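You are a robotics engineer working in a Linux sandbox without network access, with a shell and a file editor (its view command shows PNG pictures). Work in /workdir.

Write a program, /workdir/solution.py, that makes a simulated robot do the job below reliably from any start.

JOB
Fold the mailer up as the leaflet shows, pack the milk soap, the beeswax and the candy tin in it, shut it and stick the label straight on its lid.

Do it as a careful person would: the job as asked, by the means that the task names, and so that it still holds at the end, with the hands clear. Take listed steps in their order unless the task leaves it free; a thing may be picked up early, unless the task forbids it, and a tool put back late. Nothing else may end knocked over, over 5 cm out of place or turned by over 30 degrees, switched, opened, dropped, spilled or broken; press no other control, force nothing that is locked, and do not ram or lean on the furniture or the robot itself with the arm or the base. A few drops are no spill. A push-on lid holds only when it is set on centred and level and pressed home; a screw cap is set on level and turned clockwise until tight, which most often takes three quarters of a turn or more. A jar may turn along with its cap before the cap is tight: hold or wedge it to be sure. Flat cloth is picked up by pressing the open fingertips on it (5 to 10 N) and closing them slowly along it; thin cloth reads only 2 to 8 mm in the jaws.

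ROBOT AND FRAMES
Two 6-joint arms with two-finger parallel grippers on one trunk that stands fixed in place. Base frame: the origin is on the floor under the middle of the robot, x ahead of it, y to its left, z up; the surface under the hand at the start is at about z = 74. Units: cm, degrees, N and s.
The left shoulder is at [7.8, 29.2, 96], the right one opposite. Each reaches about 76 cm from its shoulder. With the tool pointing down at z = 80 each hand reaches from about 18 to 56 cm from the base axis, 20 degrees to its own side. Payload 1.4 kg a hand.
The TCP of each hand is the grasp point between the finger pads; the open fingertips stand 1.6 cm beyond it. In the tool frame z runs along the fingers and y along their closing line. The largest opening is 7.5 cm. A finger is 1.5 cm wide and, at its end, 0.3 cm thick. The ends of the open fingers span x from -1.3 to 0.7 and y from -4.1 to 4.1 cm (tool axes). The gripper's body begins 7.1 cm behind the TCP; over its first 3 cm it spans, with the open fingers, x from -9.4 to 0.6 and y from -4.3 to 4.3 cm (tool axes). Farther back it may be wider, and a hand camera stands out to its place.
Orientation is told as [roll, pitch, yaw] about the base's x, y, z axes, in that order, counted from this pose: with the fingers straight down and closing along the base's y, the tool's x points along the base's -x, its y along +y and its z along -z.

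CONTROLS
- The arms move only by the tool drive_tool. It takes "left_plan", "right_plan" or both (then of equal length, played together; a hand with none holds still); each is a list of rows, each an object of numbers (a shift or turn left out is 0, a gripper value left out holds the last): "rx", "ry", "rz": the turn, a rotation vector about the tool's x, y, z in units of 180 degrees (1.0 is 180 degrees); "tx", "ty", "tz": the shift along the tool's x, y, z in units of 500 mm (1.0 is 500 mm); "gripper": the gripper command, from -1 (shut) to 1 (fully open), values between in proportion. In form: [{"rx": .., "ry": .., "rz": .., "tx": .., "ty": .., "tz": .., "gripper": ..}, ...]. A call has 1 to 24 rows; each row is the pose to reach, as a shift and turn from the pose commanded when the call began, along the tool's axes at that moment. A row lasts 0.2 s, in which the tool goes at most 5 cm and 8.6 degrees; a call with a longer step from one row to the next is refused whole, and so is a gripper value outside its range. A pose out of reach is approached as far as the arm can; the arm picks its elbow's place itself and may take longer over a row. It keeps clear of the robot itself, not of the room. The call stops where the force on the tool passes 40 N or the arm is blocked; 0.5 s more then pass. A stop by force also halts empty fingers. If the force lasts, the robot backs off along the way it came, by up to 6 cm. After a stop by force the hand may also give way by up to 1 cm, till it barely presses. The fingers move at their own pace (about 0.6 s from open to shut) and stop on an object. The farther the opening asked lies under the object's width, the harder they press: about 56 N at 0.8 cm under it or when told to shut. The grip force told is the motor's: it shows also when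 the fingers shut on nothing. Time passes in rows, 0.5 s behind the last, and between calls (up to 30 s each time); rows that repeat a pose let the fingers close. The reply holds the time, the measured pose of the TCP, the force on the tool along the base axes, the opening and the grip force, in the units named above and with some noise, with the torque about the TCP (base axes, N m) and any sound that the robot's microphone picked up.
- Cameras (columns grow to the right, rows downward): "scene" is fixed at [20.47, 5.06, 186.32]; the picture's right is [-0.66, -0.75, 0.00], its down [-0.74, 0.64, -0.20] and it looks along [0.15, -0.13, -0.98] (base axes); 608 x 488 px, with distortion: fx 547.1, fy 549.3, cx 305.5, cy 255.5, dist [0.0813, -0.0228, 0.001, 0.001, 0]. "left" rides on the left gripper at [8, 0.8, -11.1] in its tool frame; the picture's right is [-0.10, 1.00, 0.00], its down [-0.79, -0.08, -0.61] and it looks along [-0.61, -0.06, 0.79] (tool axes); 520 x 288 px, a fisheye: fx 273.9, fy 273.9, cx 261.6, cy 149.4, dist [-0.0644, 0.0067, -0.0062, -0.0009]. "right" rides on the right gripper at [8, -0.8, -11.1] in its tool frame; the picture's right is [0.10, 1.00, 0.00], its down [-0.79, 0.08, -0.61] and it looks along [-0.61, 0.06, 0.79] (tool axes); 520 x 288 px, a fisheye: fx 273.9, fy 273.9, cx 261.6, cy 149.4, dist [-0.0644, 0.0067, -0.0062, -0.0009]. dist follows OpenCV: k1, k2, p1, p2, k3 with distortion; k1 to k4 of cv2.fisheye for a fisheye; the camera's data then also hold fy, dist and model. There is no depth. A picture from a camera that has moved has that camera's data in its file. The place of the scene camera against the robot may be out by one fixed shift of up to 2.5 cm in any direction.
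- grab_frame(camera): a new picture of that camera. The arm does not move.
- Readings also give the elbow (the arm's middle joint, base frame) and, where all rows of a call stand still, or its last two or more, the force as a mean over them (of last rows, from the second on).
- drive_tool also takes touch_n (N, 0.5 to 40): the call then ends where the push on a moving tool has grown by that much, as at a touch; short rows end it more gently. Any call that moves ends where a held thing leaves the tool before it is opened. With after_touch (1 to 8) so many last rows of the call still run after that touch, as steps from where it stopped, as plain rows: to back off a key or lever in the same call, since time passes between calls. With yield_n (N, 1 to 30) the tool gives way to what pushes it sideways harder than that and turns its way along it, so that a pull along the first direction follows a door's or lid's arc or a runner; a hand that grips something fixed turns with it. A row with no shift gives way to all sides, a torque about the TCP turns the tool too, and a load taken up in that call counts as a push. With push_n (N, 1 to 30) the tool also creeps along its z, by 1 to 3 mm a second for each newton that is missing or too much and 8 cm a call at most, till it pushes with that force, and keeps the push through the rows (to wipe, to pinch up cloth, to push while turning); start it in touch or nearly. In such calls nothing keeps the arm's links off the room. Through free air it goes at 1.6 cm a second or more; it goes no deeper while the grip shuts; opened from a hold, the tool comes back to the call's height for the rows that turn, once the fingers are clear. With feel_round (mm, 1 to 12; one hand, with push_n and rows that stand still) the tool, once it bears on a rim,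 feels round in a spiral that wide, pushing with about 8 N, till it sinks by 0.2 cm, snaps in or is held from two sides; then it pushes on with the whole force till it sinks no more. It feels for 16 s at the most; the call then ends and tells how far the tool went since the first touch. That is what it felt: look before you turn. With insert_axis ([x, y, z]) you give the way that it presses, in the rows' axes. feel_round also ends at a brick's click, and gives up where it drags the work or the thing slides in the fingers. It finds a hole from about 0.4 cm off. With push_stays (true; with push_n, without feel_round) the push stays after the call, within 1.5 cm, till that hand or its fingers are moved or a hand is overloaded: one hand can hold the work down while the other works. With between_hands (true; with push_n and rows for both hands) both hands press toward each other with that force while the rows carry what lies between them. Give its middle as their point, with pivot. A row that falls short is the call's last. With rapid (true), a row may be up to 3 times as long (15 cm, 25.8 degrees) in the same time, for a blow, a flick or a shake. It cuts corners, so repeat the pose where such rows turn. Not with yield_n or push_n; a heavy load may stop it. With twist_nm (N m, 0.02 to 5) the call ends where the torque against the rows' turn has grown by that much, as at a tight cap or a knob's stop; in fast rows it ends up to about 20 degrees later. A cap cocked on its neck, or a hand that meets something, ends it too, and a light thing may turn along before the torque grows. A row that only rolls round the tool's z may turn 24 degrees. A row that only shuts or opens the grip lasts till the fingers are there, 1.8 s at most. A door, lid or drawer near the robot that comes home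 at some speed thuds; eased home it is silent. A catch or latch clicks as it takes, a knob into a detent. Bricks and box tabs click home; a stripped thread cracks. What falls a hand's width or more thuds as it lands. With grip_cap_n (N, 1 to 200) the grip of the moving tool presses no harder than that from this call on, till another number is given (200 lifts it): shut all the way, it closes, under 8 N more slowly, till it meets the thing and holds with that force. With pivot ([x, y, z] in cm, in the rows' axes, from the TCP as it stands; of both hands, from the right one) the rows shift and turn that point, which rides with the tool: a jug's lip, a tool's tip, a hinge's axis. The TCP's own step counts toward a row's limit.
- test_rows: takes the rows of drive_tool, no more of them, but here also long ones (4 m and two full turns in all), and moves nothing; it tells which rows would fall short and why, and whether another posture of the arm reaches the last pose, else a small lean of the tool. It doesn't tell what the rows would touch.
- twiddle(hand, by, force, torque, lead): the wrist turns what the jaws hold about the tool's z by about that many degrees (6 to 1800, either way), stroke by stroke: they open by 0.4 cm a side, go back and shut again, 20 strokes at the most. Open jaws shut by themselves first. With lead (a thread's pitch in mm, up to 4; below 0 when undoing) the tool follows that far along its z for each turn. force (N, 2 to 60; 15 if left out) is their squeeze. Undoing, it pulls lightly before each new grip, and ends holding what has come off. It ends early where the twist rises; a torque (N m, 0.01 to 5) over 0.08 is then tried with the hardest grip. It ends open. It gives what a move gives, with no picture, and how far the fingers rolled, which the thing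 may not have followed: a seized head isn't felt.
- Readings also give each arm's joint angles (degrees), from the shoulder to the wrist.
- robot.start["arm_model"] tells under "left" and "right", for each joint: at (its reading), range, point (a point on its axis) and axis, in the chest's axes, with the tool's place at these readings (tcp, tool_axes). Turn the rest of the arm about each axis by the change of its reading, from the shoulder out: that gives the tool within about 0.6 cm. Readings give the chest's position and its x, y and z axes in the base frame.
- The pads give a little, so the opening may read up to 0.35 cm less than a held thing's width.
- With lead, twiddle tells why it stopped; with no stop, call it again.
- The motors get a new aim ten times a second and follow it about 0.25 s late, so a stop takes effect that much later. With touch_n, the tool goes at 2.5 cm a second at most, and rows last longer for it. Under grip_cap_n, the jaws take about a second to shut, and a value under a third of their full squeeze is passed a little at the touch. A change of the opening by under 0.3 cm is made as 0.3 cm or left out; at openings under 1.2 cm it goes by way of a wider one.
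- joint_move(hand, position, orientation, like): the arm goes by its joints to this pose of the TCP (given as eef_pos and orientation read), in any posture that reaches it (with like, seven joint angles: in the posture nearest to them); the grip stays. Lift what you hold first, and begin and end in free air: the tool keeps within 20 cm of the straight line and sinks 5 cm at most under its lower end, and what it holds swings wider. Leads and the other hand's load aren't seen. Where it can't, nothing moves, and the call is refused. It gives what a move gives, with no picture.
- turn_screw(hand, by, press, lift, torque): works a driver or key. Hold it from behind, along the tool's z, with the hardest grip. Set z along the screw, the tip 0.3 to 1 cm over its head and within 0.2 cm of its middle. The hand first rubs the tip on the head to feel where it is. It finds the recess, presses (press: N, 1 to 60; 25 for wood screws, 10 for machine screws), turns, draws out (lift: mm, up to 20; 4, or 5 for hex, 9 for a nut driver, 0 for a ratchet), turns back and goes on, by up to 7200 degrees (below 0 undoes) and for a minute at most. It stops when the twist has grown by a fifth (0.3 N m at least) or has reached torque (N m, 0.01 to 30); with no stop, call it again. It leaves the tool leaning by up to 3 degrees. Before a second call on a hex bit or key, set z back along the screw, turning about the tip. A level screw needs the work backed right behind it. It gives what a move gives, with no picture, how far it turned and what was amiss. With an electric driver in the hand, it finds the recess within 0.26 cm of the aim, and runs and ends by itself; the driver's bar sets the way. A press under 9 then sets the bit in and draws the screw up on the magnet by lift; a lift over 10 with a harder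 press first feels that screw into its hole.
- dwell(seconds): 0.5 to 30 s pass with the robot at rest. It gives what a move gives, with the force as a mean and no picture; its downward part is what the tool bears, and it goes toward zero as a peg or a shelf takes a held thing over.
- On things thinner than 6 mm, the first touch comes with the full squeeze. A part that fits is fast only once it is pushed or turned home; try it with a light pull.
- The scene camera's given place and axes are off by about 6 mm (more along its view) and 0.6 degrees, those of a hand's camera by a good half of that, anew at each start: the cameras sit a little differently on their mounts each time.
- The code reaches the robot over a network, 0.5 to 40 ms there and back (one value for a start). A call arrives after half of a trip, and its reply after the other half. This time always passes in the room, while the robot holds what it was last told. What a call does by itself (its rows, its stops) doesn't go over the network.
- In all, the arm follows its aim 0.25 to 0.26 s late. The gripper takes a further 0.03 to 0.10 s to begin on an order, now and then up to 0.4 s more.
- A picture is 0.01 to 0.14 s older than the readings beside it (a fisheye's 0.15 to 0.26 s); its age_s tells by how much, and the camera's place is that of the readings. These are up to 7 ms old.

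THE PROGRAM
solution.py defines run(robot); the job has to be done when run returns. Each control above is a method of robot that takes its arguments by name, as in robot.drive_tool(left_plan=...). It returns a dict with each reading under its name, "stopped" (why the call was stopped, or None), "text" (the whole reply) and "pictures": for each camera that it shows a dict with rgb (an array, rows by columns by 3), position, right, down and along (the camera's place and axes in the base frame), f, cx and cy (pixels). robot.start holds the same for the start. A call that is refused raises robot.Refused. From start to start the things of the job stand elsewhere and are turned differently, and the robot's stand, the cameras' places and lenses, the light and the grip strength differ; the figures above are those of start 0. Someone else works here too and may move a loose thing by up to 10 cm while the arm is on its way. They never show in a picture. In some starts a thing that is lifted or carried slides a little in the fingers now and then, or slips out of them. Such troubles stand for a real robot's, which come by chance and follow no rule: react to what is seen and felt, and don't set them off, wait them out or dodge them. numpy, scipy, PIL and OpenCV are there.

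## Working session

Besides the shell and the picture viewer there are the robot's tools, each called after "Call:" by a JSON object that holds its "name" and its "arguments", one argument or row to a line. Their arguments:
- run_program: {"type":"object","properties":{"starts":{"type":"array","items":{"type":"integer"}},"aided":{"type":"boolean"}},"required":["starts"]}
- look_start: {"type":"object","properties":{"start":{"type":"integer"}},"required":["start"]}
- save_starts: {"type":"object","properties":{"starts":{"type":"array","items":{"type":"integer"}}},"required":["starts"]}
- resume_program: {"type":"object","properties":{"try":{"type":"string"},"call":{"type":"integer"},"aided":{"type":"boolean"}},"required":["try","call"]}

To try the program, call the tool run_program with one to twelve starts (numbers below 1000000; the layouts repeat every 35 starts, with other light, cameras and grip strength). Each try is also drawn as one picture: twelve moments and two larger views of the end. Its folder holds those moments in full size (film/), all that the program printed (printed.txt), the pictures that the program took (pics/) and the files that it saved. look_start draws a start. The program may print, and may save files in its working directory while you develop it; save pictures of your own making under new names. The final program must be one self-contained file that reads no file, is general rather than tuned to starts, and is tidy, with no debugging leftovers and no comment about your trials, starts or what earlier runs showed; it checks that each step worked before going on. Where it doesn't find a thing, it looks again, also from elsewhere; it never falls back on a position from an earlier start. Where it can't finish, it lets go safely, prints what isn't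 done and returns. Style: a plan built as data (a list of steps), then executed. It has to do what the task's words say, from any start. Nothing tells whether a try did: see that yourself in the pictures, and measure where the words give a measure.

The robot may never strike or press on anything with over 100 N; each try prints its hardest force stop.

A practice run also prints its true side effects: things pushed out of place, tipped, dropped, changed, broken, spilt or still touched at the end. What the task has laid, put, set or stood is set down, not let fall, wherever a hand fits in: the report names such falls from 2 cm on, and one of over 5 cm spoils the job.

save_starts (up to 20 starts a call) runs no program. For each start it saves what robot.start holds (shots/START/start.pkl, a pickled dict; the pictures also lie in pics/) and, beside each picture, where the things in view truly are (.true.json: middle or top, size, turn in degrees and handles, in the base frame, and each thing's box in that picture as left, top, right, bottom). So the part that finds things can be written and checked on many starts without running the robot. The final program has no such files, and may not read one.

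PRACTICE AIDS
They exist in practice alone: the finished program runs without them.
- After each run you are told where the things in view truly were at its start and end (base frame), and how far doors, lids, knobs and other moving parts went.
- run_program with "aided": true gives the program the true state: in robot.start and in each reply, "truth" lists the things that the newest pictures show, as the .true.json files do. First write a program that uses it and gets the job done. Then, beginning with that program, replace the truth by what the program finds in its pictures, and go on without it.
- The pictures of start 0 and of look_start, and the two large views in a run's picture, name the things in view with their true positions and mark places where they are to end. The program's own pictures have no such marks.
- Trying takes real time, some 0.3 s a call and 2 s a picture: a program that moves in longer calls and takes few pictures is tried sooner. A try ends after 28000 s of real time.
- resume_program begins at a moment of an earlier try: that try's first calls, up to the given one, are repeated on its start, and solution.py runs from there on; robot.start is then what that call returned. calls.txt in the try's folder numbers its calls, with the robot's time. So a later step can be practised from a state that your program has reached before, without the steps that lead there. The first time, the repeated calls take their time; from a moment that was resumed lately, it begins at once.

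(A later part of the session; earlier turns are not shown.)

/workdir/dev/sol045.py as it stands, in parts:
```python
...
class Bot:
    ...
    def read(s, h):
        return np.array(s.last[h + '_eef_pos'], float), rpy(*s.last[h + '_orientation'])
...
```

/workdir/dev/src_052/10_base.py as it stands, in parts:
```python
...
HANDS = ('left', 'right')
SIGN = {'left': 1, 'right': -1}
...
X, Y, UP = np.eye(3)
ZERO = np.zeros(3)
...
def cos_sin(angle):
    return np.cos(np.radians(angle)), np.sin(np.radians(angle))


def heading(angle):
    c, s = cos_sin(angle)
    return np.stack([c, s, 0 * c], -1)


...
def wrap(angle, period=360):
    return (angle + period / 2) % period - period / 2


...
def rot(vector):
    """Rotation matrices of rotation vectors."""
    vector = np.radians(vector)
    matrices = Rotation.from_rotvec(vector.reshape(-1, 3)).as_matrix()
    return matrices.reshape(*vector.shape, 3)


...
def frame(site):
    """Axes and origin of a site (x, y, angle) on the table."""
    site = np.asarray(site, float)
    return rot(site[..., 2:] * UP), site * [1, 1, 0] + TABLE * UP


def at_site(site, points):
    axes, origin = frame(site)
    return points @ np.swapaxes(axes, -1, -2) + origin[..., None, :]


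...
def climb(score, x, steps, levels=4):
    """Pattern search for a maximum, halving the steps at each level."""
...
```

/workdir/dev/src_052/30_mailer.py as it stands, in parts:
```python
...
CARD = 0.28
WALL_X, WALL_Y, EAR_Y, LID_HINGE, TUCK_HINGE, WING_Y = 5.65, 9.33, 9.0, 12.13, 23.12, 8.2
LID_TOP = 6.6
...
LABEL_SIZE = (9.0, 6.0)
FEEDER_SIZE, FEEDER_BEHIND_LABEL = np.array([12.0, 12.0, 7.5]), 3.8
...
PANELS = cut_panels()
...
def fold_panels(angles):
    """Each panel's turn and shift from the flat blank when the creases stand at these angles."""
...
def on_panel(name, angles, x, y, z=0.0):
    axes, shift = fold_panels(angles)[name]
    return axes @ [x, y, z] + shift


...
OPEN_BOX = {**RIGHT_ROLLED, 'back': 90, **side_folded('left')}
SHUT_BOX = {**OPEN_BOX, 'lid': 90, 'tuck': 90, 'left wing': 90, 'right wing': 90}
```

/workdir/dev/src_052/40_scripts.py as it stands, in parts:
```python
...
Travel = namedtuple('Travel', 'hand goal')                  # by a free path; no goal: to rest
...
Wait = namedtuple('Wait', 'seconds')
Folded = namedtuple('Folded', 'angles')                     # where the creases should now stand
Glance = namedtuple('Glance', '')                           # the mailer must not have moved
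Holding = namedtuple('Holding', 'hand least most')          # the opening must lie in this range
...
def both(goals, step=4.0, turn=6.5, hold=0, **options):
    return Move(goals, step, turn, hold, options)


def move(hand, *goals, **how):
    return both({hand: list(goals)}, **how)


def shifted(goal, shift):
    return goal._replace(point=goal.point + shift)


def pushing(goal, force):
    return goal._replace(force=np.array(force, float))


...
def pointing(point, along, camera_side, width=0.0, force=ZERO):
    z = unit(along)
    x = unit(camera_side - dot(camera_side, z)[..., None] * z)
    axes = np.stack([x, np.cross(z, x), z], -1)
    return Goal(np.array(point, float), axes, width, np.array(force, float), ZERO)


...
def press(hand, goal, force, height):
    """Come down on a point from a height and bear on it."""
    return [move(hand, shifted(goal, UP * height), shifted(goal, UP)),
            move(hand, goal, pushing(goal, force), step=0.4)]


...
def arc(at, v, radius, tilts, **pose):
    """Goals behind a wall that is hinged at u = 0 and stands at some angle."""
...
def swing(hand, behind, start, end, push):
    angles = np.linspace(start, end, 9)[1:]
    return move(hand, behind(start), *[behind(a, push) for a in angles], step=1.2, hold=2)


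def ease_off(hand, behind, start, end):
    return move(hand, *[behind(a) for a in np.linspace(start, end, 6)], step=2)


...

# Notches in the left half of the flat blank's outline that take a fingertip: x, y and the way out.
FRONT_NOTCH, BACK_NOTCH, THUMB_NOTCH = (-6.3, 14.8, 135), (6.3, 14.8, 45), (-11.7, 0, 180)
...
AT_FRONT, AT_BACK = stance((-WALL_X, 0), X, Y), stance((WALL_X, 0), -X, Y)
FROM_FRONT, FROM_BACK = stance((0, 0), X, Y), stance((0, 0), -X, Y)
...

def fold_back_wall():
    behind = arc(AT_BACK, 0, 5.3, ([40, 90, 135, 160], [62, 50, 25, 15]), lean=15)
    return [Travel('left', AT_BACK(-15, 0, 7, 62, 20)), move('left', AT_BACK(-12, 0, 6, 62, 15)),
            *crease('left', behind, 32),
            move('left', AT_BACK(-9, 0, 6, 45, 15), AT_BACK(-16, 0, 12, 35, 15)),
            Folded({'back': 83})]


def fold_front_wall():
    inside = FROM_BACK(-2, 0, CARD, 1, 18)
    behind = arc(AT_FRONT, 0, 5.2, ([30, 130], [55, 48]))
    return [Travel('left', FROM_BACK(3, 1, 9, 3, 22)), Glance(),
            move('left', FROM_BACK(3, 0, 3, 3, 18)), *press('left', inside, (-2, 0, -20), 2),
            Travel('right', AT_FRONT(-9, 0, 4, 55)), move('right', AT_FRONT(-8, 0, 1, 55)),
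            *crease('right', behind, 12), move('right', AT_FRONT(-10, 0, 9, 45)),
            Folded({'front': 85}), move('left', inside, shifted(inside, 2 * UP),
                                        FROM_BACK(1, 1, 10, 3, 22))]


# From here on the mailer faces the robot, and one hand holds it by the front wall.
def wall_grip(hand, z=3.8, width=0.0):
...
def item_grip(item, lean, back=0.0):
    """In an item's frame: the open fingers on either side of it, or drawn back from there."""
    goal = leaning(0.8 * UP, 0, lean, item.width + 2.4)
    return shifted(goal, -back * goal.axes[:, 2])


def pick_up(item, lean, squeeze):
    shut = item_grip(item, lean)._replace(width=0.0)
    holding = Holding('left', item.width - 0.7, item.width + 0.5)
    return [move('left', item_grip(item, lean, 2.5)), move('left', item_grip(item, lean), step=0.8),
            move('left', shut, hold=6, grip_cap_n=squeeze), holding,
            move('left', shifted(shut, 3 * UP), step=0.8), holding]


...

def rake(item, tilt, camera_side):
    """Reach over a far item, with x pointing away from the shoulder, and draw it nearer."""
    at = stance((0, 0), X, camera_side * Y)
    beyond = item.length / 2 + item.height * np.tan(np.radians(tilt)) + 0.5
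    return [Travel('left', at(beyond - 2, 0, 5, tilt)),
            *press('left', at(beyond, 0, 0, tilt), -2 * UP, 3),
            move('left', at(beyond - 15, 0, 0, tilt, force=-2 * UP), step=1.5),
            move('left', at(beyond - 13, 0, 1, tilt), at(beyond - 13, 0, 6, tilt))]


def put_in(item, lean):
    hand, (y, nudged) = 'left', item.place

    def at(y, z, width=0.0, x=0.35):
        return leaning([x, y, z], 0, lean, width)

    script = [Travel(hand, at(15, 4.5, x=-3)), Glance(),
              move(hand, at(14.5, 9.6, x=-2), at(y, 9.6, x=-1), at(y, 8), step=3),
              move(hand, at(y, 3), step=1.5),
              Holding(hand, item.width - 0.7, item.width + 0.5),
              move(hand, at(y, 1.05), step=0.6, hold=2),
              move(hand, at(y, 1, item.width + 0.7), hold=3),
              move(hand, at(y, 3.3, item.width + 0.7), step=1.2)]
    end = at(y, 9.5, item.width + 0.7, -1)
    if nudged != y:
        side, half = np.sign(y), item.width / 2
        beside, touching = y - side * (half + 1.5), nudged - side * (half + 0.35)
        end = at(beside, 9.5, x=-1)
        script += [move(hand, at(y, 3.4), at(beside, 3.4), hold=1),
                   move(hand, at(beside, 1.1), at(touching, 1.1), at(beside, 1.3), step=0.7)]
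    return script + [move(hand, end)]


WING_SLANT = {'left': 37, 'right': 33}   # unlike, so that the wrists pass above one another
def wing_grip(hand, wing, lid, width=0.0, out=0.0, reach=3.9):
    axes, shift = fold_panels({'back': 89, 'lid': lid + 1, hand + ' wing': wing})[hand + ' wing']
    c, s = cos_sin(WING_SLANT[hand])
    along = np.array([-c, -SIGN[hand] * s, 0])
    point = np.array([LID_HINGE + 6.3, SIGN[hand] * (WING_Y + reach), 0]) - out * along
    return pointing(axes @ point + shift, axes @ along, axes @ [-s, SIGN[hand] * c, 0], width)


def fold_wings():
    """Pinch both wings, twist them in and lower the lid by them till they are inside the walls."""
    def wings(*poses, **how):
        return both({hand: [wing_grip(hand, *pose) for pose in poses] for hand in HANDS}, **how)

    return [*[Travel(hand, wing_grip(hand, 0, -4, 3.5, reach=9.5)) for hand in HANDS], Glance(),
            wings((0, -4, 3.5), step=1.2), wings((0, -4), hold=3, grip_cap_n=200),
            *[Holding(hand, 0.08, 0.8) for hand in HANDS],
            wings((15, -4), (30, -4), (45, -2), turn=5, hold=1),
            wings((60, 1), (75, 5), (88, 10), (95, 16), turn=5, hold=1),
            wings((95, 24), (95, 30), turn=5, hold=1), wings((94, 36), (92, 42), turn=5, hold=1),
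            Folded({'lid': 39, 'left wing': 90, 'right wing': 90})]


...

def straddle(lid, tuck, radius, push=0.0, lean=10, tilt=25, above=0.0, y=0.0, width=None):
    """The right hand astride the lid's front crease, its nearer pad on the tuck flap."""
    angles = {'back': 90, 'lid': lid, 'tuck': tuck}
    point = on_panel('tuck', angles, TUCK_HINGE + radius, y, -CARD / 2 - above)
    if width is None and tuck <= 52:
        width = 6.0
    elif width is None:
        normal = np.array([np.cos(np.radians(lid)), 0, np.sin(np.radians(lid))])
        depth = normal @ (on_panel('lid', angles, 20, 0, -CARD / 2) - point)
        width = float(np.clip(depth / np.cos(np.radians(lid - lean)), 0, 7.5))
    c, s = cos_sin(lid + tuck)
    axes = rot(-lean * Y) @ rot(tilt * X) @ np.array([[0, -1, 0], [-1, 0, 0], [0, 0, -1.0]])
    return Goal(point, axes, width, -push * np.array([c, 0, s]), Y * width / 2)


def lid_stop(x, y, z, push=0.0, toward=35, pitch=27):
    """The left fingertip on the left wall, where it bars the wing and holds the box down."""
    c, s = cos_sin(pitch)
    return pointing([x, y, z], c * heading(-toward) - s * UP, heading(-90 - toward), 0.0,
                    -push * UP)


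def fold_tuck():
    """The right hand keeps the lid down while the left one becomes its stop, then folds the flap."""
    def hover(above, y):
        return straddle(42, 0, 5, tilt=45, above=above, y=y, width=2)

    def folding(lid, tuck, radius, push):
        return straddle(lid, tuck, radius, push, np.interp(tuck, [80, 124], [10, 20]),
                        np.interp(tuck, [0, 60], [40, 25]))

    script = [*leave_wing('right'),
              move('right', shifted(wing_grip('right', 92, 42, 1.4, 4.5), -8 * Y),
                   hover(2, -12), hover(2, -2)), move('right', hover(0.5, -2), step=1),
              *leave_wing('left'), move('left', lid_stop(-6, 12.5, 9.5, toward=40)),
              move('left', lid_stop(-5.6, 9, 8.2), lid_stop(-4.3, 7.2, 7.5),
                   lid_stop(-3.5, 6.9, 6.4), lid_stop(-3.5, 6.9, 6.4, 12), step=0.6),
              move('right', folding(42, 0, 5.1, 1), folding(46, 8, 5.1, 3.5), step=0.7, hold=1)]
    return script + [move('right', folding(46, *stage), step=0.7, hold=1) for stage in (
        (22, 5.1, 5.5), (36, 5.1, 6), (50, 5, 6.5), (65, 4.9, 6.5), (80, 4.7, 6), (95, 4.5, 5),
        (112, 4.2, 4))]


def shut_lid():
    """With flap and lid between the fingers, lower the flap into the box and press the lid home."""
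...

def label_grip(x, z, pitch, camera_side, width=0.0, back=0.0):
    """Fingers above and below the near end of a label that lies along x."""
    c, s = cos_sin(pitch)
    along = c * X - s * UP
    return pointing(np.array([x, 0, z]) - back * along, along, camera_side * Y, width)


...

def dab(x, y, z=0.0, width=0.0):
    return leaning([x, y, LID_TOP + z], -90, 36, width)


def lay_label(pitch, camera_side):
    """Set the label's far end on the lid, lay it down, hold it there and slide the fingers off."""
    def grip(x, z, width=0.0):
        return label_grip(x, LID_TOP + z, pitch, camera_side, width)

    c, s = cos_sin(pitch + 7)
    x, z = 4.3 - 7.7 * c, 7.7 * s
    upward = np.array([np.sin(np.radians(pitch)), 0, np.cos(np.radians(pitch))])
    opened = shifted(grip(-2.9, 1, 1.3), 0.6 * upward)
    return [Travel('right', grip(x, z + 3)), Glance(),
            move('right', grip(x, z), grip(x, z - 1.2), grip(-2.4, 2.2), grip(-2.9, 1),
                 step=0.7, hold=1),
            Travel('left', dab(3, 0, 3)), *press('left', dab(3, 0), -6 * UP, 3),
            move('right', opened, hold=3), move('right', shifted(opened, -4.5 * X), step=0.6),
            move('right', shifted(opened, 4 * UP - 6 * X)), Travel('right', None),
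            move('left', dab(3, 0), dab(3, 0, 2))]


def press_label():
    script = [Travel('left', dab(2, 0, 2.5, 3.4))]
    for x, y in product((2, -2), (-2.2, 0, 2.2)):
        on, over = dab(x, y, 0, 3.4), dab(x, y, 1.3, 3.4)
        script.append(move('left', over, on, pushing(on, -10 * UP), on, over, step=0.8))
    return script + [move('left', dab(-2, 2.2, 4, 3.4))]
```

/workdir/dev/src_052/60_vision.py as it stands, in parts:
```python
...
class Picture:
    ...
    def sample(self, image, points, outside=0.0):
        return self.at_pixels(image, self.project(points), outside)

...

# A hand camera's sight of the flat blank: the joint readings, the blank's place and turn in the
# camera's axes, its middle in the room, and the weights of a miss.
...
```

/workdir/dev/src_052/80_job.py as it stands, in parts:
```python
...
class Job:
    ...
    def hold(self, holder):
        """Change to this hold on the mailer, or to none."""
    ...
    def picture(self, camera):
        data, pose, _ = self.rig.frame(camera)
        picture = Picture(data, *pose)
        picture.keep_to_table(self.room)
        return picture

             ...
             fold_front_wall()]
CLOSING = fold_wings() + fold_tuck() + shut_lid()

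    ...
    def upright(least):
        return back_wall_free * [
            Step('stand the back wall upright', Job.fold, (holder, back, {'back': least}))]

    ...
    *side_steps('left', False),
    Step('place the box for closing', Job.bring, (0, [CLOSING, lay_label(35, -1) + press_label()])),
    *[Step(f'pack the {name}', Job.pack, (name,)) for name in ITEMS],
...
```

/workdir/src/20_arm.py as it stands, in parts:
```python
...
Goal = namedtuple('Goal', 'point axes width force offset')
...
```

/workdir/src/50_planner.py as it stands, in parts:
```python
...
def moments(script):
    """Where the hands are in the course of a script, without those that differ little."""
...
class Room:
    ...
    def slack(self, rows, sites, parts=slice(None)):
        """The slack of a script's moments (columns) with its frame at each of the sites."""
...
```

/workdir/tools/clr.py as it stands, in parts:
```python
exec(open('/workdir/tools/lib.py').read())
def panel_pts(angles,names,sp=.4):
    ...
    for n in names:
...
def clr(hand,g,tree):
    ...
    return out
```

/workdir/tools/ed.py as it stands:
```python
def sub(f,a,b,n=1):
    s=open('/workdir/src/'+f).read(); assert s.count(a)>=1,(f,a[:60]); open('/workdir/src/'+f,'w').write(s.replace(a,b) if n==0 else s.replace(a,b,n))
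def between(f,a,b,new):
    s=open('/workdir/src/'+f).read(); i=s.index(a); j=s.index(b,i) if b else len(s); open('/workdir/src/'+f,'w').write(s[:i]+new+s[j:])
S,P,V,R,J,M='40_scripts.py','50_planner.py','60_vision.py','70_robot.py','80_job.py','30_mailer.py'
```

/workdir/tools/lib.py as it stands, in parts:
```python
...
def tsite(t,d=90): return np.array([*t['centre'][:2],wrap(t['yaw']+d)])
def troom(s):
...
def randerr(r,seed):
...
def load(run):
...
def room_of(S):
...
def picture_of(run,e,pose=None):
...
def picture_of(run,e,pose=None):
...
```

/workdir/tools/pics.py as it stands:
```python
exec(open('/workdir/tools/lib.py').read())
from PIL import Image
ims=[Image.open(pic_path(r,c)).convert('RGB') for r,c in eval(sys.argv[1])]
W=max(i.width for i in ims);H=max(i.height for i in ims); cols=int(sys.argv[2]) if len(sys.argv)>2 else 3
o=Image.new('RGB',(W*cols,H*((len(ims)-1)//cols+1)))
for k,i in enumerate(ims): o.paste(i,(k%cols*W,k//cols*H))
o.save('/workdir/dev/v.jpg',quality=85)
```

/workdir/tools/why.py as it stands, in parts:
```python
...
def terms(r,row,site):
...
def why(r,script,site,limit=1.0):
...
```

```bash
cd /workdir; cat > /tmp/e3.py <<'EOF'
exec(open('/workdir/tools/ed.py').read())
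# --- end walls
between(S,"def ease_off(","# Notches in the left half",'''def glide(hand, behind, start, end):
    return move(hand, *[behind(a) for a in np.linspace(start, end, 6)], step=2)


def crease(hand, behind, start, standing):
    """Fold a wall far over and hold it there, so that it springs back to about upright."""
    meeting = max(start, standing - 8)
    return [glide(hand, behind, start, meeting), swing(hand, behind, meeting, 131, 5.5),
            move(hand, behind(140, 10.5), behind(148, 13), step=1.2, hold=2), Wait(6),
            glide(hand, behind, 148, 75)]


''')
sub(S,"ease_off(","glide(",0)
sub(S,"def fold_back_wall():","def fold_back_wall(standing=50):")
sub(S,"*crease('left', behind, 32),","*crease('left', behind, 32, standing),")
between(S,"def fold_front_wall():","# From here on the mailer faces",'''def fold_front_wall(standing=25):
    inside = FROM_BACK(-2, 0, CARD, 3, 18)
    behind = arc(AT_FRONT, 0, 5.2, ([30, 130], [55, 54]))
    return [Travel('left', FROM_BACK(3, 1, 9, 3, 22)), Glance(),
            move('left', FROM_BACK(3, 0, 3, 3, 18)), *press('left', inside, (-2, 0, -20), 2),
            Travel('right', AT_FRONT(-9, 0, 4, 55)), move('right', AT_FRONT(-8, 0, 1, 55)),
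            *crease('right', behind, 12, standing), move('right', AT_FRONT(-10, 0, 9, 45)),
            Folded({'front': 85}),
            move('left', inside, shifted(inside, 2 * UP), FROM_BACK(1, 1, 10, 3, 22))]


''')
# --- items
sub(S,"def at(y, z, width=0.0, x=0.35):","def at(y, z, width=0.0, x=0.8):")
between(S,"def pick_up(","def rake(",'''def held(item):
    return Holding('left', item.width - 0.7, item.width + 0.5)


def pick_up(item, lean, squeeze):
    shut = item_grip(item, lean)._replace(width=0.0)
    return [move('left', item_grip(item, lean, 2.5)), move('left', item_grip(item, lean), step=0.8),
            move('left', shut, hold=6, grip_cap_n=squeeze), held(item),
            move('left', shifted(shut, 3 * UP), step=0.8), held(item)]


def set_down(item, lean):
    shut = item_grip(item, lean)._replace(width=0.0)
    return [Travel('left', shifted(shut, 3 * UP)), held(item), move('left', shut, step=0.7, hold=1),
            move('left', item_grip(item, lean), hold=3), move('left', item_grip(item, lean, 6))]


''')
sub(S,"""    script = [Travel(hand, at(15, 4.5, x=-3)), Glance(),
              move(hand, at(14.5, 9.6, x=-2), at(y, 9.6, x=-1), at(y, 8), step=3),
              move(hand, at(y, 3), step=1.5),
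              Holding(hand, item.width - 0.7, item.width + 0.5),
""","""    script = [Travel(hand, at(15, 4.5, x=-3)), Glance(), held(item),
              move(hand, at(14.5, 9.6, x=-2), at(y, 9.6, x=-1), at(y, 8), step=3), held(item),
              move(hand, at(y, 3), step=1.5), held(item),
""")
# --- closing
between(S,"def fold_wings():","def straddle(",'''def fold_wings(angles):
    """Pinch both wings, twist them in and lower the lid by them till they are inside the walls."""
    start = angles.get('lid', -4)
    twisted = {hand: min(angles.get(hand + ' wing', 0), 92) for hand in HANDS}

    def approach(hand):
        share = np.clip(twisted[hand] / 40, 0, 1)
        return Travel(hand, wing_grip(hand, twisted[hand], start, 3.5, 4.5 * share, 9.5 - 5.6 * share))

    def wings(*poses, width=0.0, out=0.0, **how):
        return both({hand: [wing_grip(hand, max(wing, twisted[hand]), max(lid, min(start, 8)), width, out)
                            for wing, lid in poses] for hand in HANDS}, **how)

    pinched = [Holding(hand, 0.08, 0.8) for hand in HANDS]
    return [*map(approach, HANDS), Glance(), wings((0, start), width=3.5, step=1.2),
            wings((0, start), hold=3, grip_cap_n=200), *pinched,
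            wings((15, -4), (30, -4), (45, -2), turn=5, hold=1),
            wings((60, 1), (75, 5), (88, 10), (95, 16), turn=5, hold=1),
            Folded({'lid': 5, 'left wing': 50, 'right wing': 50}), *pinched,
            wings((95, 24), (95, 30), turn=5, hold=1), wings((94, 36), (92, 42), turn=5, hold=1),
            Folded({'lid': 38, 'left wing': 89, 'right wing': 89}),
            wings((92, 42), width=1.4, hold=2), wings((92, 42), width=1.4, out=4.5, step=1.5),
            both({hand: [shifted(wing_grip(hand, 92, 42, 1.4, 4.5), 7 * SIGN[hand] * Y)]
                  for hand in HANDS})]


''')
between(S,"def straddle(","def lid_stop(",'''def across_lid(lean, tilt=25):
    """The axes of the right hand with its fingers down and closing along the mailer's x."""
    return rot(-lean * Y) @ rot(tilt * X) @ np.array([[0, -1, 0], [-1, 0, 0], [0, 0, -1.0]])


def straddle(lid, tuck, radius, push=0.0, lean=10, tilt=25):
    """The right hand astride the lid's front crease, its nearer pad on the tuck flap."""
    angles, width = {'back': 90, 'lid': lid, 'tuck': tuck}, 6.0
    point = on_panel('tuck', angles, TUCK_HINGE + radius, 0, -CARD / 2)
    if tuck > 52:
        c, s = cos_sin(lid)
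        depth = (on_panel('lid', angles, 20, 0, -CARD / 2) - point) @ [c, 0, s]
        width = float(np.clip(depth / cos_sin(lid - lean)[0], 0, 7.5))
    c, s = cos_sin(lid + tuck)
    return Goal(point, across_lid(lean, tilt), width, -push * np.array([c, 0, s]), Y * width / 2)


def on_lid(lid, push=0.0, width=7.4, lean=0):
    """The right hand's farther pad on the lid."""
    point = on_panel('lid', {'back': 90, 'lid': lid}, LID_HINGE + 6.9, 0, -CARD / 2)
    return Goal(point, across_lid(lean), width, -push * UP, -Y * width / 2)


''')
between(S,"def fold_tuck():","def label_grip(",'''def fold_tuck(angles):
    """The left fingertip bars the lid's way while the right hand folds the flap over."""
    stages, radii, pushes = np.array([(8, 5.1, 3.5), (22, 5.1, 5.5), (36, 5.1, 6), (50, 5, 6.5),
                                      (65, 4.9, 6.5), (80, 4.7, 6), (95, 4.5, 5), (112, 4.2, 4)]).T

    def folding(lid, tuck, push=None):
        return straddle(lid, tuck, np.interp(tuck, stages, radii),
                        np.interp(tuck, stages, pushes) if push is None else push,
                        np.interp(tuck, [80, 124], [10, 20]), np.interp(tuck, [0, 60], [40, 25]))

    lid, tuck = min(angles['lid'], 44), np.clip(angles.get('tuck', 0), 0, 90)
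    first = folding(lid, tuck, 0)
    return [Travel('left', lid_stop(-6, 12.5, 9.5, toward=40)), Glance(),
            move('left', lid_stop(-5.6, 9, 8.2), lid_stop(-4.3, 7.2, 7.5), lid_stop(-3.5, 6.9, 6.4),
                 lid_stop(-3.5, 6.9, 6.4, 12), step=0.6),
            Travel('right', shifted(first, 3 * UP)), move('right', first, step=1),
            move('right', folding(44, tuck, 1.5), folding(46, tuck + 8, 3.5), step=0.7, hold=1),
            *[move('right', folding(46, stage), step=0.7, hold=1)
              for stage in stages if stage > tuck + 12],
            Folded({'tuck': 70})]


def lower_flap():
    """With flap and lid between the fingers, lower the flap into the box."""
    def lowering(lid, tuck, push=3.5):
        return pushing(straddle(lid, tuck, 4, lean=max(20, lid + tuck / 2 - 92)), -push * UP)

    return [move('right', lowering(46, 122, 2), hold=1),
            move('left', lid_stop(-3.6, 6.9, 6.4), lid_stop(-4.6, 7.6, 7.3),
                 lid_stop(-5.4, 9.8, 8.2), lid_stop(-4, 16, 10, 0, 30, 35), step=1),
            Travel('left', None),
            *[move('right', lowering(*stage), step=0.6, hold=1)
              for stage in ((50, 122), (55, 122), (60, 120), (64, 118), (68, 118))],
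            *[move('right', on_lid(lid, 5.5, width, lean), step=0.6, hold=2)
              for lid, width, lean in ((72, 4.4, 22), (76, 4.6, 12), (80, 6, 4))]]


def press_lid():
    return [*[move('right', on_lid(*stage), step=0.6, hold=2)
              for stage in ((86, 6), (90, 6), (90, 14))],
            move('right', on_lid(90), shifted(on_lid(90), 4 * UP)), Folded(SHUT_BOX)]


''')
sub(J,"CLOSING = fold_wings() + fold_tuck() + shut_lid()","CLOSING = [fold_wings(OPEN_BOX), fold_tuck({'lid': 38}) + lower_flap() + press_lid()]")
sub(J,"(0, [CLOSING, lay_label(35, -1) + press_label()])","(0, [*CLOSING, lay_label(35, -1) + press_label()])")
EOF
python3 /tmp/e3.py; python3 tools/why.py "CLOSING[0]" "[(44,0,0)]" "[1,22,26,0]"; python3 tools/why.py "CLOSING[1]" "[(44,0,0)]" "[1,22,26,0]";  python3 tools/why.py "fold_tuck({'lid':33,'tuck':70})" "[(44,0,0)]" "[1,22]"; python3 tools/why.py "fold_wings({'lid':25,'left wing':55,'right wing':60})" "[(44,0,0)]" "[1,22]"
```

```text
1 (44, 0, 0)
   -0.44 told w5/w5             row 15/23 {'l': [0.3, 7.9, 11.6], 'r': [0.3, -7.9, 11.6]}
    0.89 l trunk wrist          row 22/23 {'l': [-5.8, 13.2, 9.6], 'r': [-5.7, -13.2, 9.9]}
    0.93 true w5/w5             row 15/23 {'l': [0.3, 7.9, 11.6], 'r': [0.3, -7.9, 11.6]}
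22 (44, 0, 0)
   -0.74 told w5/w5             row 15/23 {'l': [0.3, 7.9, 11.6], 'r': [0.3, -7.9, 11.6]}
    0.16 l trunk wrist          row 21/23 {'l': [-5.8, 9.7, 9.6], 'r': [-5.7, -9.7, 9.9]}
    0.90 l joint3               row 22/23 {'l': [-5.8, 13.2, 9.6], 'r': [-5.7, -13.2, 9.9]}
26 (44, 0, 0)
   -0.91 l joint3               row 22/23 {'l': [-5.8, 13.2, 9.6], 'r': [-5.7, -13.2, 9.9]}
   -0.42 told w5/w5             row 15/23 {'l': [0.3, 7.9, 11.6], 'r': [0.3, -7.9, 11.6]}
    0.19 l trunk wrist          row 21/23 {'l': [-5.8, 9.7, 9.6], 'r': [-5.7, -9.7, 9.9]}
    0.31 r trunk cam            row 22/23 {'l': [-5.8, 13.2, 9.6], 'r': [-5.7, -13.2, 9.9]}
    0.87 r trunk wrist          row 20/23 {'l': [-4.3, 8.0, 9.3], 'r': [-4.2, -8.0, 9.5]}
0 (44, 0, 0)
    0.65 l joint3               row 22/23 {'l': [-5.8, 13.2, 9.6], 'r': [-5.7, -13.2, 9.9]}
    0.87 l trunk wrist          row 22/23 {'l': [-5.8, 13.2, 9.6], 'r': [-5.7, -13.2, 9.9]}
    0.91 told w5/w5             row 15/23 {'l': [0.3, 7.9, 11.6], 'r': [0.3, -7.9, 11.6]}
1 (44, 0, 0)
22 (44, 0, 0)
    0.44 l trunk cam            row 5/38 {'l': [-3.5, 6.9, 6.4]}
26 (44, 0, 0)
    0.89 l trunk knuckle        row 5/38 {'l': [-3.5, 6.9, 6.4]}
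0 (44, 0, 0)
    0.94 l trunk knuckle        row 5/38 {'l': [-3.5, 6.9, 6.4]}
1 (44, 0, 0)
22 (44, 0, 0)
    0.44 l trunk cam            row 5/12 {'l': [-3.5, 6.9, 6.4]}
1 (44, 0, 0)
   -0.44 told w5/w5             row 10/18 {'l': [0.3, 7.9, 11.6], 'r': [0.3, -7.9, 11.6]}
    0.89 l trunk wrist          row 17/18 {'l': [-5.8, 13.2, 9.6], 'r': [-5.7, -13.2, 9.9]}
    0.93 true w5/w5             row 10/18 {'l': [0.3, 7.9, 11.6], 'r': [0.3, -7.9, 11.6]}
22 (44, 0, 0)
   -0.74 told w5/w5             row 10/18 {'l': [0.3, 7.9, 11.6], 'r': [0.3, -7.9, 11.6]}
    0.16 l trunk wrist          row 16/18 {'l': [-5.8, 9.7, 9.6], 'r': [-5.7, -9.7, 9.9]}
    0.90 l joint3               row 17/18 {'l': [-5.8, 13.2, 9.6], 'r': [-5.7, -13.2, 9.9]}
```

```bash
cd /workdir; cat > /tmp/e4.py <<'EOF'
exec(open('/workdir/tools/ed.py').read())
sub(S,"""            both({hand: [shifted(wing_grip(hand, 92, 42, 1.4, 4.5), 7 * SIGN[hand] * Y)]
                  for hand in HANDS})]""","""            both({hand: [wing_grip(hand, 62, 40, 1.4, 5.5)] for hand in HANDS})]""")
EOF
python3 /tmp/e4.py; cat > /tmp/f.py <<'EOF'
exec(open('/workdir/tools/why.py').read().split("if __name__")[0])
R=[randerr(troom(s),s) for s in (0,1,2,10,11,22,26)]
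for sl in [(37,33),(39,31),(41,33),(41,31),(36,29),(33,37),(31,41)]:
    WING_SLANT.update(left=sl[0],right=sl[1]); rows=moments(fold_wings(OPEN_BOX)); o=[]
    for r in R:
        T={}
        for row in rows:
            for n,v in terms(r,row,np.array((44,0,0.))).items():
                if 'room' not in n: T[n]=min(T.get(n,9),v)
        n=min(T,key=T.get); o.append('%.1f %s'%(T[n],n))
    print(sl,o)
EOF
python3 /tmp/f.py
```

```text
(37, 33) ['0.9 told w5/w5', '-0.4 told w5/w5', '0.3 told w5/w5', '-0.3 told w5/w5', '0.3 told w5/w5', '-0.7 told w5/w5', '-0.4 told w5/w5']
(39, 31) ['0.1 l joint3', '-0.3 told w5/w5', '0.0 l trunk wrist', '-0.3 l joint3', '-0.3 l joint3', '-0.2 told w5/w5', '-1.4 l joint3']
(41, 33) ['-2.5 l joint3', '-1.7 l joint3', '-1.2 l joint3', '-2.8 l joint3', '-2.9 l joint3', '-2.1 l joint3', '-3.9 l joint3']
(41, 31) ['-2.5 l joint3', '-1.7 l joint3', '-1.2 l joint3', '-2.8 l joint3', '-2.9 l joint3', '-2.1 l joint3', '-3.9 l joint3']
(36, 29) ['1.3 told w5/w5', '-0.3 told w5/w5', '0.5 told w5/w5', '0.1 told w5/w5', '0.8 told w5/w5', '-0.3 told w5/w5', '-0.3 told w5/w5']
(33, 37) ['0.7 told w5/w5', '0.1 told w5/w5', '0.6 r trunk wrist', '-0.3 told w5/w5', '0.1 told w5/w5', '-0.9 told w5/w5', '-0.3 r trunk wrist']
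(31, 41) ['-2.7 r joint3', '-1.0 r joint3', '-3.5 r joint3', '-0.9 r joint3', '-0.4 r joint3', '-2.3 r joint3', '-2.0 r joint3']
```

```bash
cd /workdir; cat > /tmp/g.py <<'EOF'
exec(open('/workdir/tools/why.py').read().split("if __name__")[0]); exec(open('/workdir/tools/clr.py').read().split('\n',1)[1])
R=[randerr(troom(s),s) for s in (0,22,26)]
def hook(lid,tuck,toward,pitch,cam,follow,r=4.2,y=-6.2,out=0,gap=0,w=4):
    axes,shift=fold_panels({'back':90,'lid':lid,'tuck':tuck})['tuck']
    c,s=cos_sin(pitch); along=c*heading(toward)-s*UP
    c,s=cos_sin(follow); normal=np.array([c,0,-s])  # inward normal of a flap that points `follow` deg off straight down
    x=cam*np.cross(normal,along); g=pointing(axes@[TUCK_HINGE+r,y,CARD/2+gap]+shift-out*along,along,x,w)
    return g._replace(offset=Y*w/2*np.sign(g.axes[:,1]@normal))
trees={}
def tree(l,t):
    if (l,t) not in trees: trees[l,t]=panel_pts({**SHUT_BOX,'lid':l,'tuck':t},[n for n in PANELS if 'ear' not in n],.5)
    return trees[l,t]
res=[]
for toward,pitch,cam,w in product((50,65,80,95,110,125),(10,20,30,40),(1,-1),(4,5.5)):
    cl=[]; sl=[]
    for l,t in ((50,65),(64,63),(74,60)):
        f=180-(l+t)+8
        G=[hook(l,t,toward,pitch,cam,f,out=o,gap=.8,w=w) for o in (5,3,1.5,0)]
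        cl.append(min(clr('right',g,tree(l,t)) for g in G))
        E=hook(34,t,toward,pitch,cam,f,gap=0.5,w=w); cl.append(clr('right',E,tree(34,t)))
        sl+=[r.slack([{'right':g} for g in G+[E]],(44,0,0)).min() for r in R]
    res.append((min(min(cl)+.2,min(sl)),toward,pitch,cam,w,np.round(cl,1).tolist(),round(min(sl),1)))
for x in sorted(res,reverse=True)[:10]: print(x)
EOF
python3 /tmp/g.py
```

```text
(np.float64(-0.09755332505046155), 80, 20, -1, 5.5, [-0.1, -0.3, -0.1, -0.3, -0.2, -0.3], np.float64(2.8))
(np.float64(-0.09755332505046255), 80, 20, -1, 4, [-0.1, -0.3, -0.1, -0.3, -0.2, -0.3], np.float64(3.2))
(np.float64(-0.20174585493368574), 80, 10, -1, 5.5, [0.1, -0.1, 0.1, -0.3, 0.1, -0.4], np.float64(2.5))
(np.float64(-0.20174585493368596), 80, 10, -1, 4, [0.1, -0.1, 0.1, -0.3, 0.1, -0.4], np.float64(2.7))
(np.float64(-0.23480828189288455), 80, 30, -1, 5.5, [-0.4, -0.4, -0.4, -0.4, -0.4, -0.4], np.float64(3.3))
(np.float64(-0.23480828189288455), 80, 30, -1, 4, [-0.4, -0.4, -0.4, -0.4, -0.4, -0.4], np.float64(3.7))
(np.float64(-0.2401566249307044), 65, 30, -1, 4, [-0.4, -0.4, -0.4, -0.4, -0.4, -0.4], np.float64(-0.2))
(np.float64(-0.2501561830612648), 110, 20, -1, 5.5, [-0.5, -0.4, -0.3, -0.3, -0.4, -0.4], np.float64(-0.2))
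(np.float64(-0.25281141525287015), 110, 30, -1, 5.5, [-0.2, -0.4, -0.4, -0.4, -0.4, -0.5], np.float64(2.8))
(np.float64(-0.25281141525287015), 110, 30, -1, 4, [-0.2, -0.4, -0.4, -0.4, -0.4, -0.5], np.float64(2.2))
```

```bash
cd /workdir; cat > /tmp/g2.py <<'EOF'
exec(open('/tmp/g.py').read().split("res=[]")[0])
res=[]
for toward,pitch,cam,rr,y,gap in product((75,85,95,105),(8,15,22),(1,-1),(4.2,4.8),(-6,),(1.0,1.3)):
    cl=[]; sl=[]; w=4.5
    for l,t in ((50,65),(64,63),(74,60)):
        f=180-(l+t)+5
        G=[hook(l,t,toward,pitch,cam,f,rr,y,out=o,gap=gap,w=w) for o in (5,3,1.5,0)]
        cl.append(min(clr('right',g,tree(l,t)) for g in G))
        E=hook(34,t,toward,pitch,cam,f,rr,y,gap=0.5,w=w)
        sl+=[r.slack([{'right':g} for g in G+[E]],(44,0,0)).min() for r in R]
    res.append((round(float(min(min(cl)+.2,min(sl))),2),toward,pitch,cam,rr,y,gap,np.round(cl,1).tolist(),round(float(min(sl)),1)))
for x in sorted(res,reverse=True)[:12]: print(x)
print([x for x in sorted(res,reverse=True) if x[3]==1][:3])
EOF
python3 /tmp/g2.py
```

```text
(0.31, 75, 22, -1, 4.8, -6, 1.3, [0.2, 0.1, 0.1], 1.7)
(0.25, 75, 22, -1, 4.2, -6, 1.3, [0.1, 0.1, 0.1], 2.2)
(0.21, 85, 15, -1, 4.8, -6, 1.0, [0.2, 0.2, 0.0], 3.1)
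(0.21, 85, 15, -1, 4.2, -6, 1.0, [0.2, 0.2, 0.0], 3.5)
(0.21, 75, 15, -1, 4.8, -6, 1.0, [0.1, 0.0, 0.0], 1.3)
(0.18, 75, 15, -1, 4.8, -6, 1.3, [0.4, 0.3, -0.0], 1.5)
(0.18, 75, 15, -1, 4.2, -6, 1.0, [0.0, -0.0, -0.0], 1.7)
(0.17, 85, 22, -1, 4.8, -6, 1.0, [-0.0, 0.0, 0.1], 4.3)
(0.16, 85, 22, -1, 4.2, -6, 1.0, [-0.0, -0.0, 0.0], 4.0)
(0.13, 75, 15, -1, 4.2, -6, 1.3, [0.3, 0.3, -0.1], 1.9)
(0.13, 75, 8, -1, 4.2, -6, 1.0, [0.2, 0.2, 0.1], 0.1)
(0.12, 85, 22, -1, 4.8, -6, 1.3, [0.3, 0.3, -0.1], 4.1)
[(-3.7, 105, 8, 1, 4.8, -6, 1.3, [0.9, 0.0, -0.3], -3.7), (-3.7, 105, 8, 1, 4.2, -6, 1.3, [0.9, 0.4, -0.3], -3.7), (-3.7, 105, 8, 1, 4.2, -6, 1.0, [0.6, 0.6, -0.4], -3.7)]
```

```bash
cd /workdir; cat > /tmp/e5.py <<'EOF'
exec(open('/workdir/tools/ed.py').read())
sub(S,"def label_grip(",'''def raise_lid(angles):
    """Hook the right hand under the side of a flap that has stayed outside, and lift the lid."""
    lid, (c, s) = angles['lid'], cos_sin(angles['lid'] + angles['tuck'] - 5)
    along = rot(82 * UP) @ rot(18 * Y) @ X

    def hook(lid, gap, out=0.0, push=0.0):
        point = on_panel('tuck', {**angles, 'lid': lid}, TUCK_HINGE + 4.4, -6, gap) - out * along
        goal = pointing(point, along, np.cross([c, 0, s], along), 4.5, push * UP)
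        return goal._replace(offset=-2.25 * Y)

    on_wall = lid_stop(-4.6, 9.1, 6.9)
    return [Travel('left', shifted(on_wall, 2 * (UP + Y))), Glance(),
            *press('left', on_wall, -8 * UP, 1.5),
            Travel('right', hook(lid, 1.2, 6)), move('right', hook(lid, 1.2), step=1),
            move('right', *[hook(a, 0.3, push=1.5) for a in np.linspace(lid, 33, 5)], step=0.8, hold=3),
            move('right', hook(35, 1.2), hook(35, 1.2, 6), step=1.2), Folded({'lid': 37}),
            move('left', on_wall, shifted(on_wall, 2 * (UP + Y)))]


def label_grip(''')
between(S,"def label_grip(","def dab(",'''# How the right hand holds the label: turned by `yaw` in the label's plane, its camera to one `side`.
LabelHold = namedtuple('LabelHold', 'yaw side')
PINCH_DEPTH, LABEL_SAG = 1.5, 7


def label_grip(hold, point, pitch, width=0.0):
    """The lower pad under a point near the free end of a label that slopes down along x."""
    slope, s = rot(pitch * Y), cos_sin(hold.yaw)[1]
    goal = pointing(point + slope @ [-0.6 * abs(s), -1.6 * s, 0], slope @ heading(hold.yaw),
                    slope @ heading(hold.yaw + 90 * hold.side), width)
    return goal._replace(offset=-hold.side * width / 2 * Y)


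def peel_label(hold, pitch, pull):
    """In the frame of the label on its feeder: bend its overhanging end up with the lower pad
    till it lies in line with the fingers, pinch it and draw it off."""
    def grip(bent, width=0.0, below=0.0, back=0.0):
        edge = np.array([-1.5, 0, FEEDER_SIZE[2] + 0.2]) - 3 * rot(bent * Y) @ X
        goal = label_grip(hold, edge + rot(pitch * Y) @ [PINCH_DEPTH, 0, -below], pitch, width)
        return shifted(goal, -back * goal.axes[:, 2])

    off = ((0, 1), (0.5, 1.8), (0.5 + 0.3 * pull, 2.8), (0.5 + pull, 4.5), (0.5 + pull, 8))
    return [Travel('right', grip(0, 4, -1, 6)),
            move('right', grip(0, 4, 1.1, 3.5), grip(0, 4, 1.1), step=1, hold=1),
            move('right', grip(0, 4), grip(pitch / 2, 2.8), grip(pitch, 1.4), step=0.5, hold=2),
            move('right', grip(pitch), hold=4, grip_cap_n=200),
            move('right', *[shifted(grip(pitch), z * UP - x * X) for x, z in off], step=1)]


''')
between(S,"def lay_label(","def press_label(",'''def label_over_lid(pitch, height):
    """Where the label is pinched, and its axes and middle, when its far end is this high."""
    axes, half = rot((pitch + LABEL_SAG) * Y), LABEL_SIZE[0] / 2
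    middle = np.array([half - 0.3, 0, LID_TOP + height]) - half * axes[:, 0]
    return middle - (half - PINCH_DEPTH) * axes[:, 0], axes, middle


def lay_label(hold, pitch):
    """Set the label's far end on the lid, lay it down, hold it there and slide the fingers off."""
    def over(height):
        return label_grip(hold, label_over_lid(pitch, height)[0], pitch)

    laid, opened = (label_grip(hold, np.array([-2.9, 0, LID_TOP + 1]), pitch, width)
                    for width in (0.0, 1.3))
    return [Travel('right', over(3)), move('right', over(0), over(-1.1), laid, step=0.7, hold=1),
            Travel('left', dab(3, 0, 3)), *press('left', dab(3, 0), -6 * UP, 3),
            move('right', opened, hold=3), move('right', shifted(opened, -4.5 * X), step=0.6),
            move('right', shifted(opened, 4 * UP - 6 * X)), Travel('right', None),
            move('left', dab(3, 0), dab(3, 0, 2))]


''')
sub(J,"lay_label(35, -1)","lay_label(LabelHold(0, -1), 30)")
sub(V,"# A hand camera's sight of the flat blank",'''def fit_label(picture, site, axes, middle):
    """How the label is shifted and turned in a plane, which is given in the frame of a site; and
    how plainly it shows there against card and table."""
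    spots = np.moveaxis(np.mgrid[-0.49:0.5:0.02, -0.49:0.5:0.02, :1], 0, -1)[:, :, 0] * [*LABEL_SIZE, 0]
    evidence = picture.white - picture.card - picture.green

    def plainness(change):
        points = (spots @ rot(change[2] * UP).T + change * [1, 1, 0]) @ axes.T + middle
        return picture.sample(evidence, at_site(site, points)).mean()

    return climb(plainness, ZERO, [0.8, 0.8, 8], 5)


# A hand camera's sight of the flat blank''')
EOF
python3 /tmp/e5.py; cat > /tmp/h.py <<'EOF'
exec(open('/workdir/tools/lib.py').read())
for run,call,kind in (('052_start18',470,'hand'),('052_start20',468,'hand'),('052_start18',484,'lid'),('052_start18',427,'lid'),('052_start20',446,'lid')):
    log,st=load(run); e=[e for e in log if e['pic'] and e['pic'][0]==call][0]; P=picture_of(run,e); r=room_of(e['state'])
    if kind=='hand':
        pinch,axes,mid=label_over_lid(35,3); print(pinch,e['state']['aimed']['right'][0], (e['state']['aimed']['right'][0]-frame(r.site)[1])@frame(r.site)[0])
    else: axes,mid=np.eye(3),LID_TOP*UP
    t=e['things'].get('label'); m=tsite(e['things']['mailer'])
    print(run,call,fit_label(P,r.site,axes,mid),'expected',mid,'true',(np.array(t['centre'])-frame(m)[1])@frame(m)[0],wrap(t['yaw']+90-m[2],180),t['tilt'])
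EOF
python3 /tmp/h.py; python3 tools/pics.py "[('052_start18',470),('052_start18',484)]" 2
```

```text
[-1.37  0.   14.62] [41.95 -2.01 88.75] [-1.42 -0.   14.75]
052_start18 470 (array([-0.4 , -0.05,  1.  ]), np.float32(0.91074646)) expected [ 0.86  0.   12.61] true [ 0.4  0.  12.7] 1.0 42
[-1.37  0.   14.62] [39.87  2.14 88.75] [-1.42 -0.   14.75]
052_start20 468 (array([-12. ,   3.2,   8. ]), np.float32(0.0)) expected [ 0.86  0.   12.61] true [  6.97 -24.73   7.5 ] 37.0 0
052_start18 484 (array([-0.1 , -0.05,  1.  ]), np.float32(0.9905208)) expected [0.  0.  6.6] true [-0.3 -0.1  6.6] 1.0 2
052_start18 427 (array([0., 0., 0.]), np.float32(-1.0)) expected [0.  0.  6.6] true [ -9.7 -34.5   7.5] -33.0 0
052_start20 446 (array([0., 0., 0.]), np.float32(-1.0)) expected [0.  0.  6.6] true [  6.97 -24.73   7.5 ] 37.0 0
```

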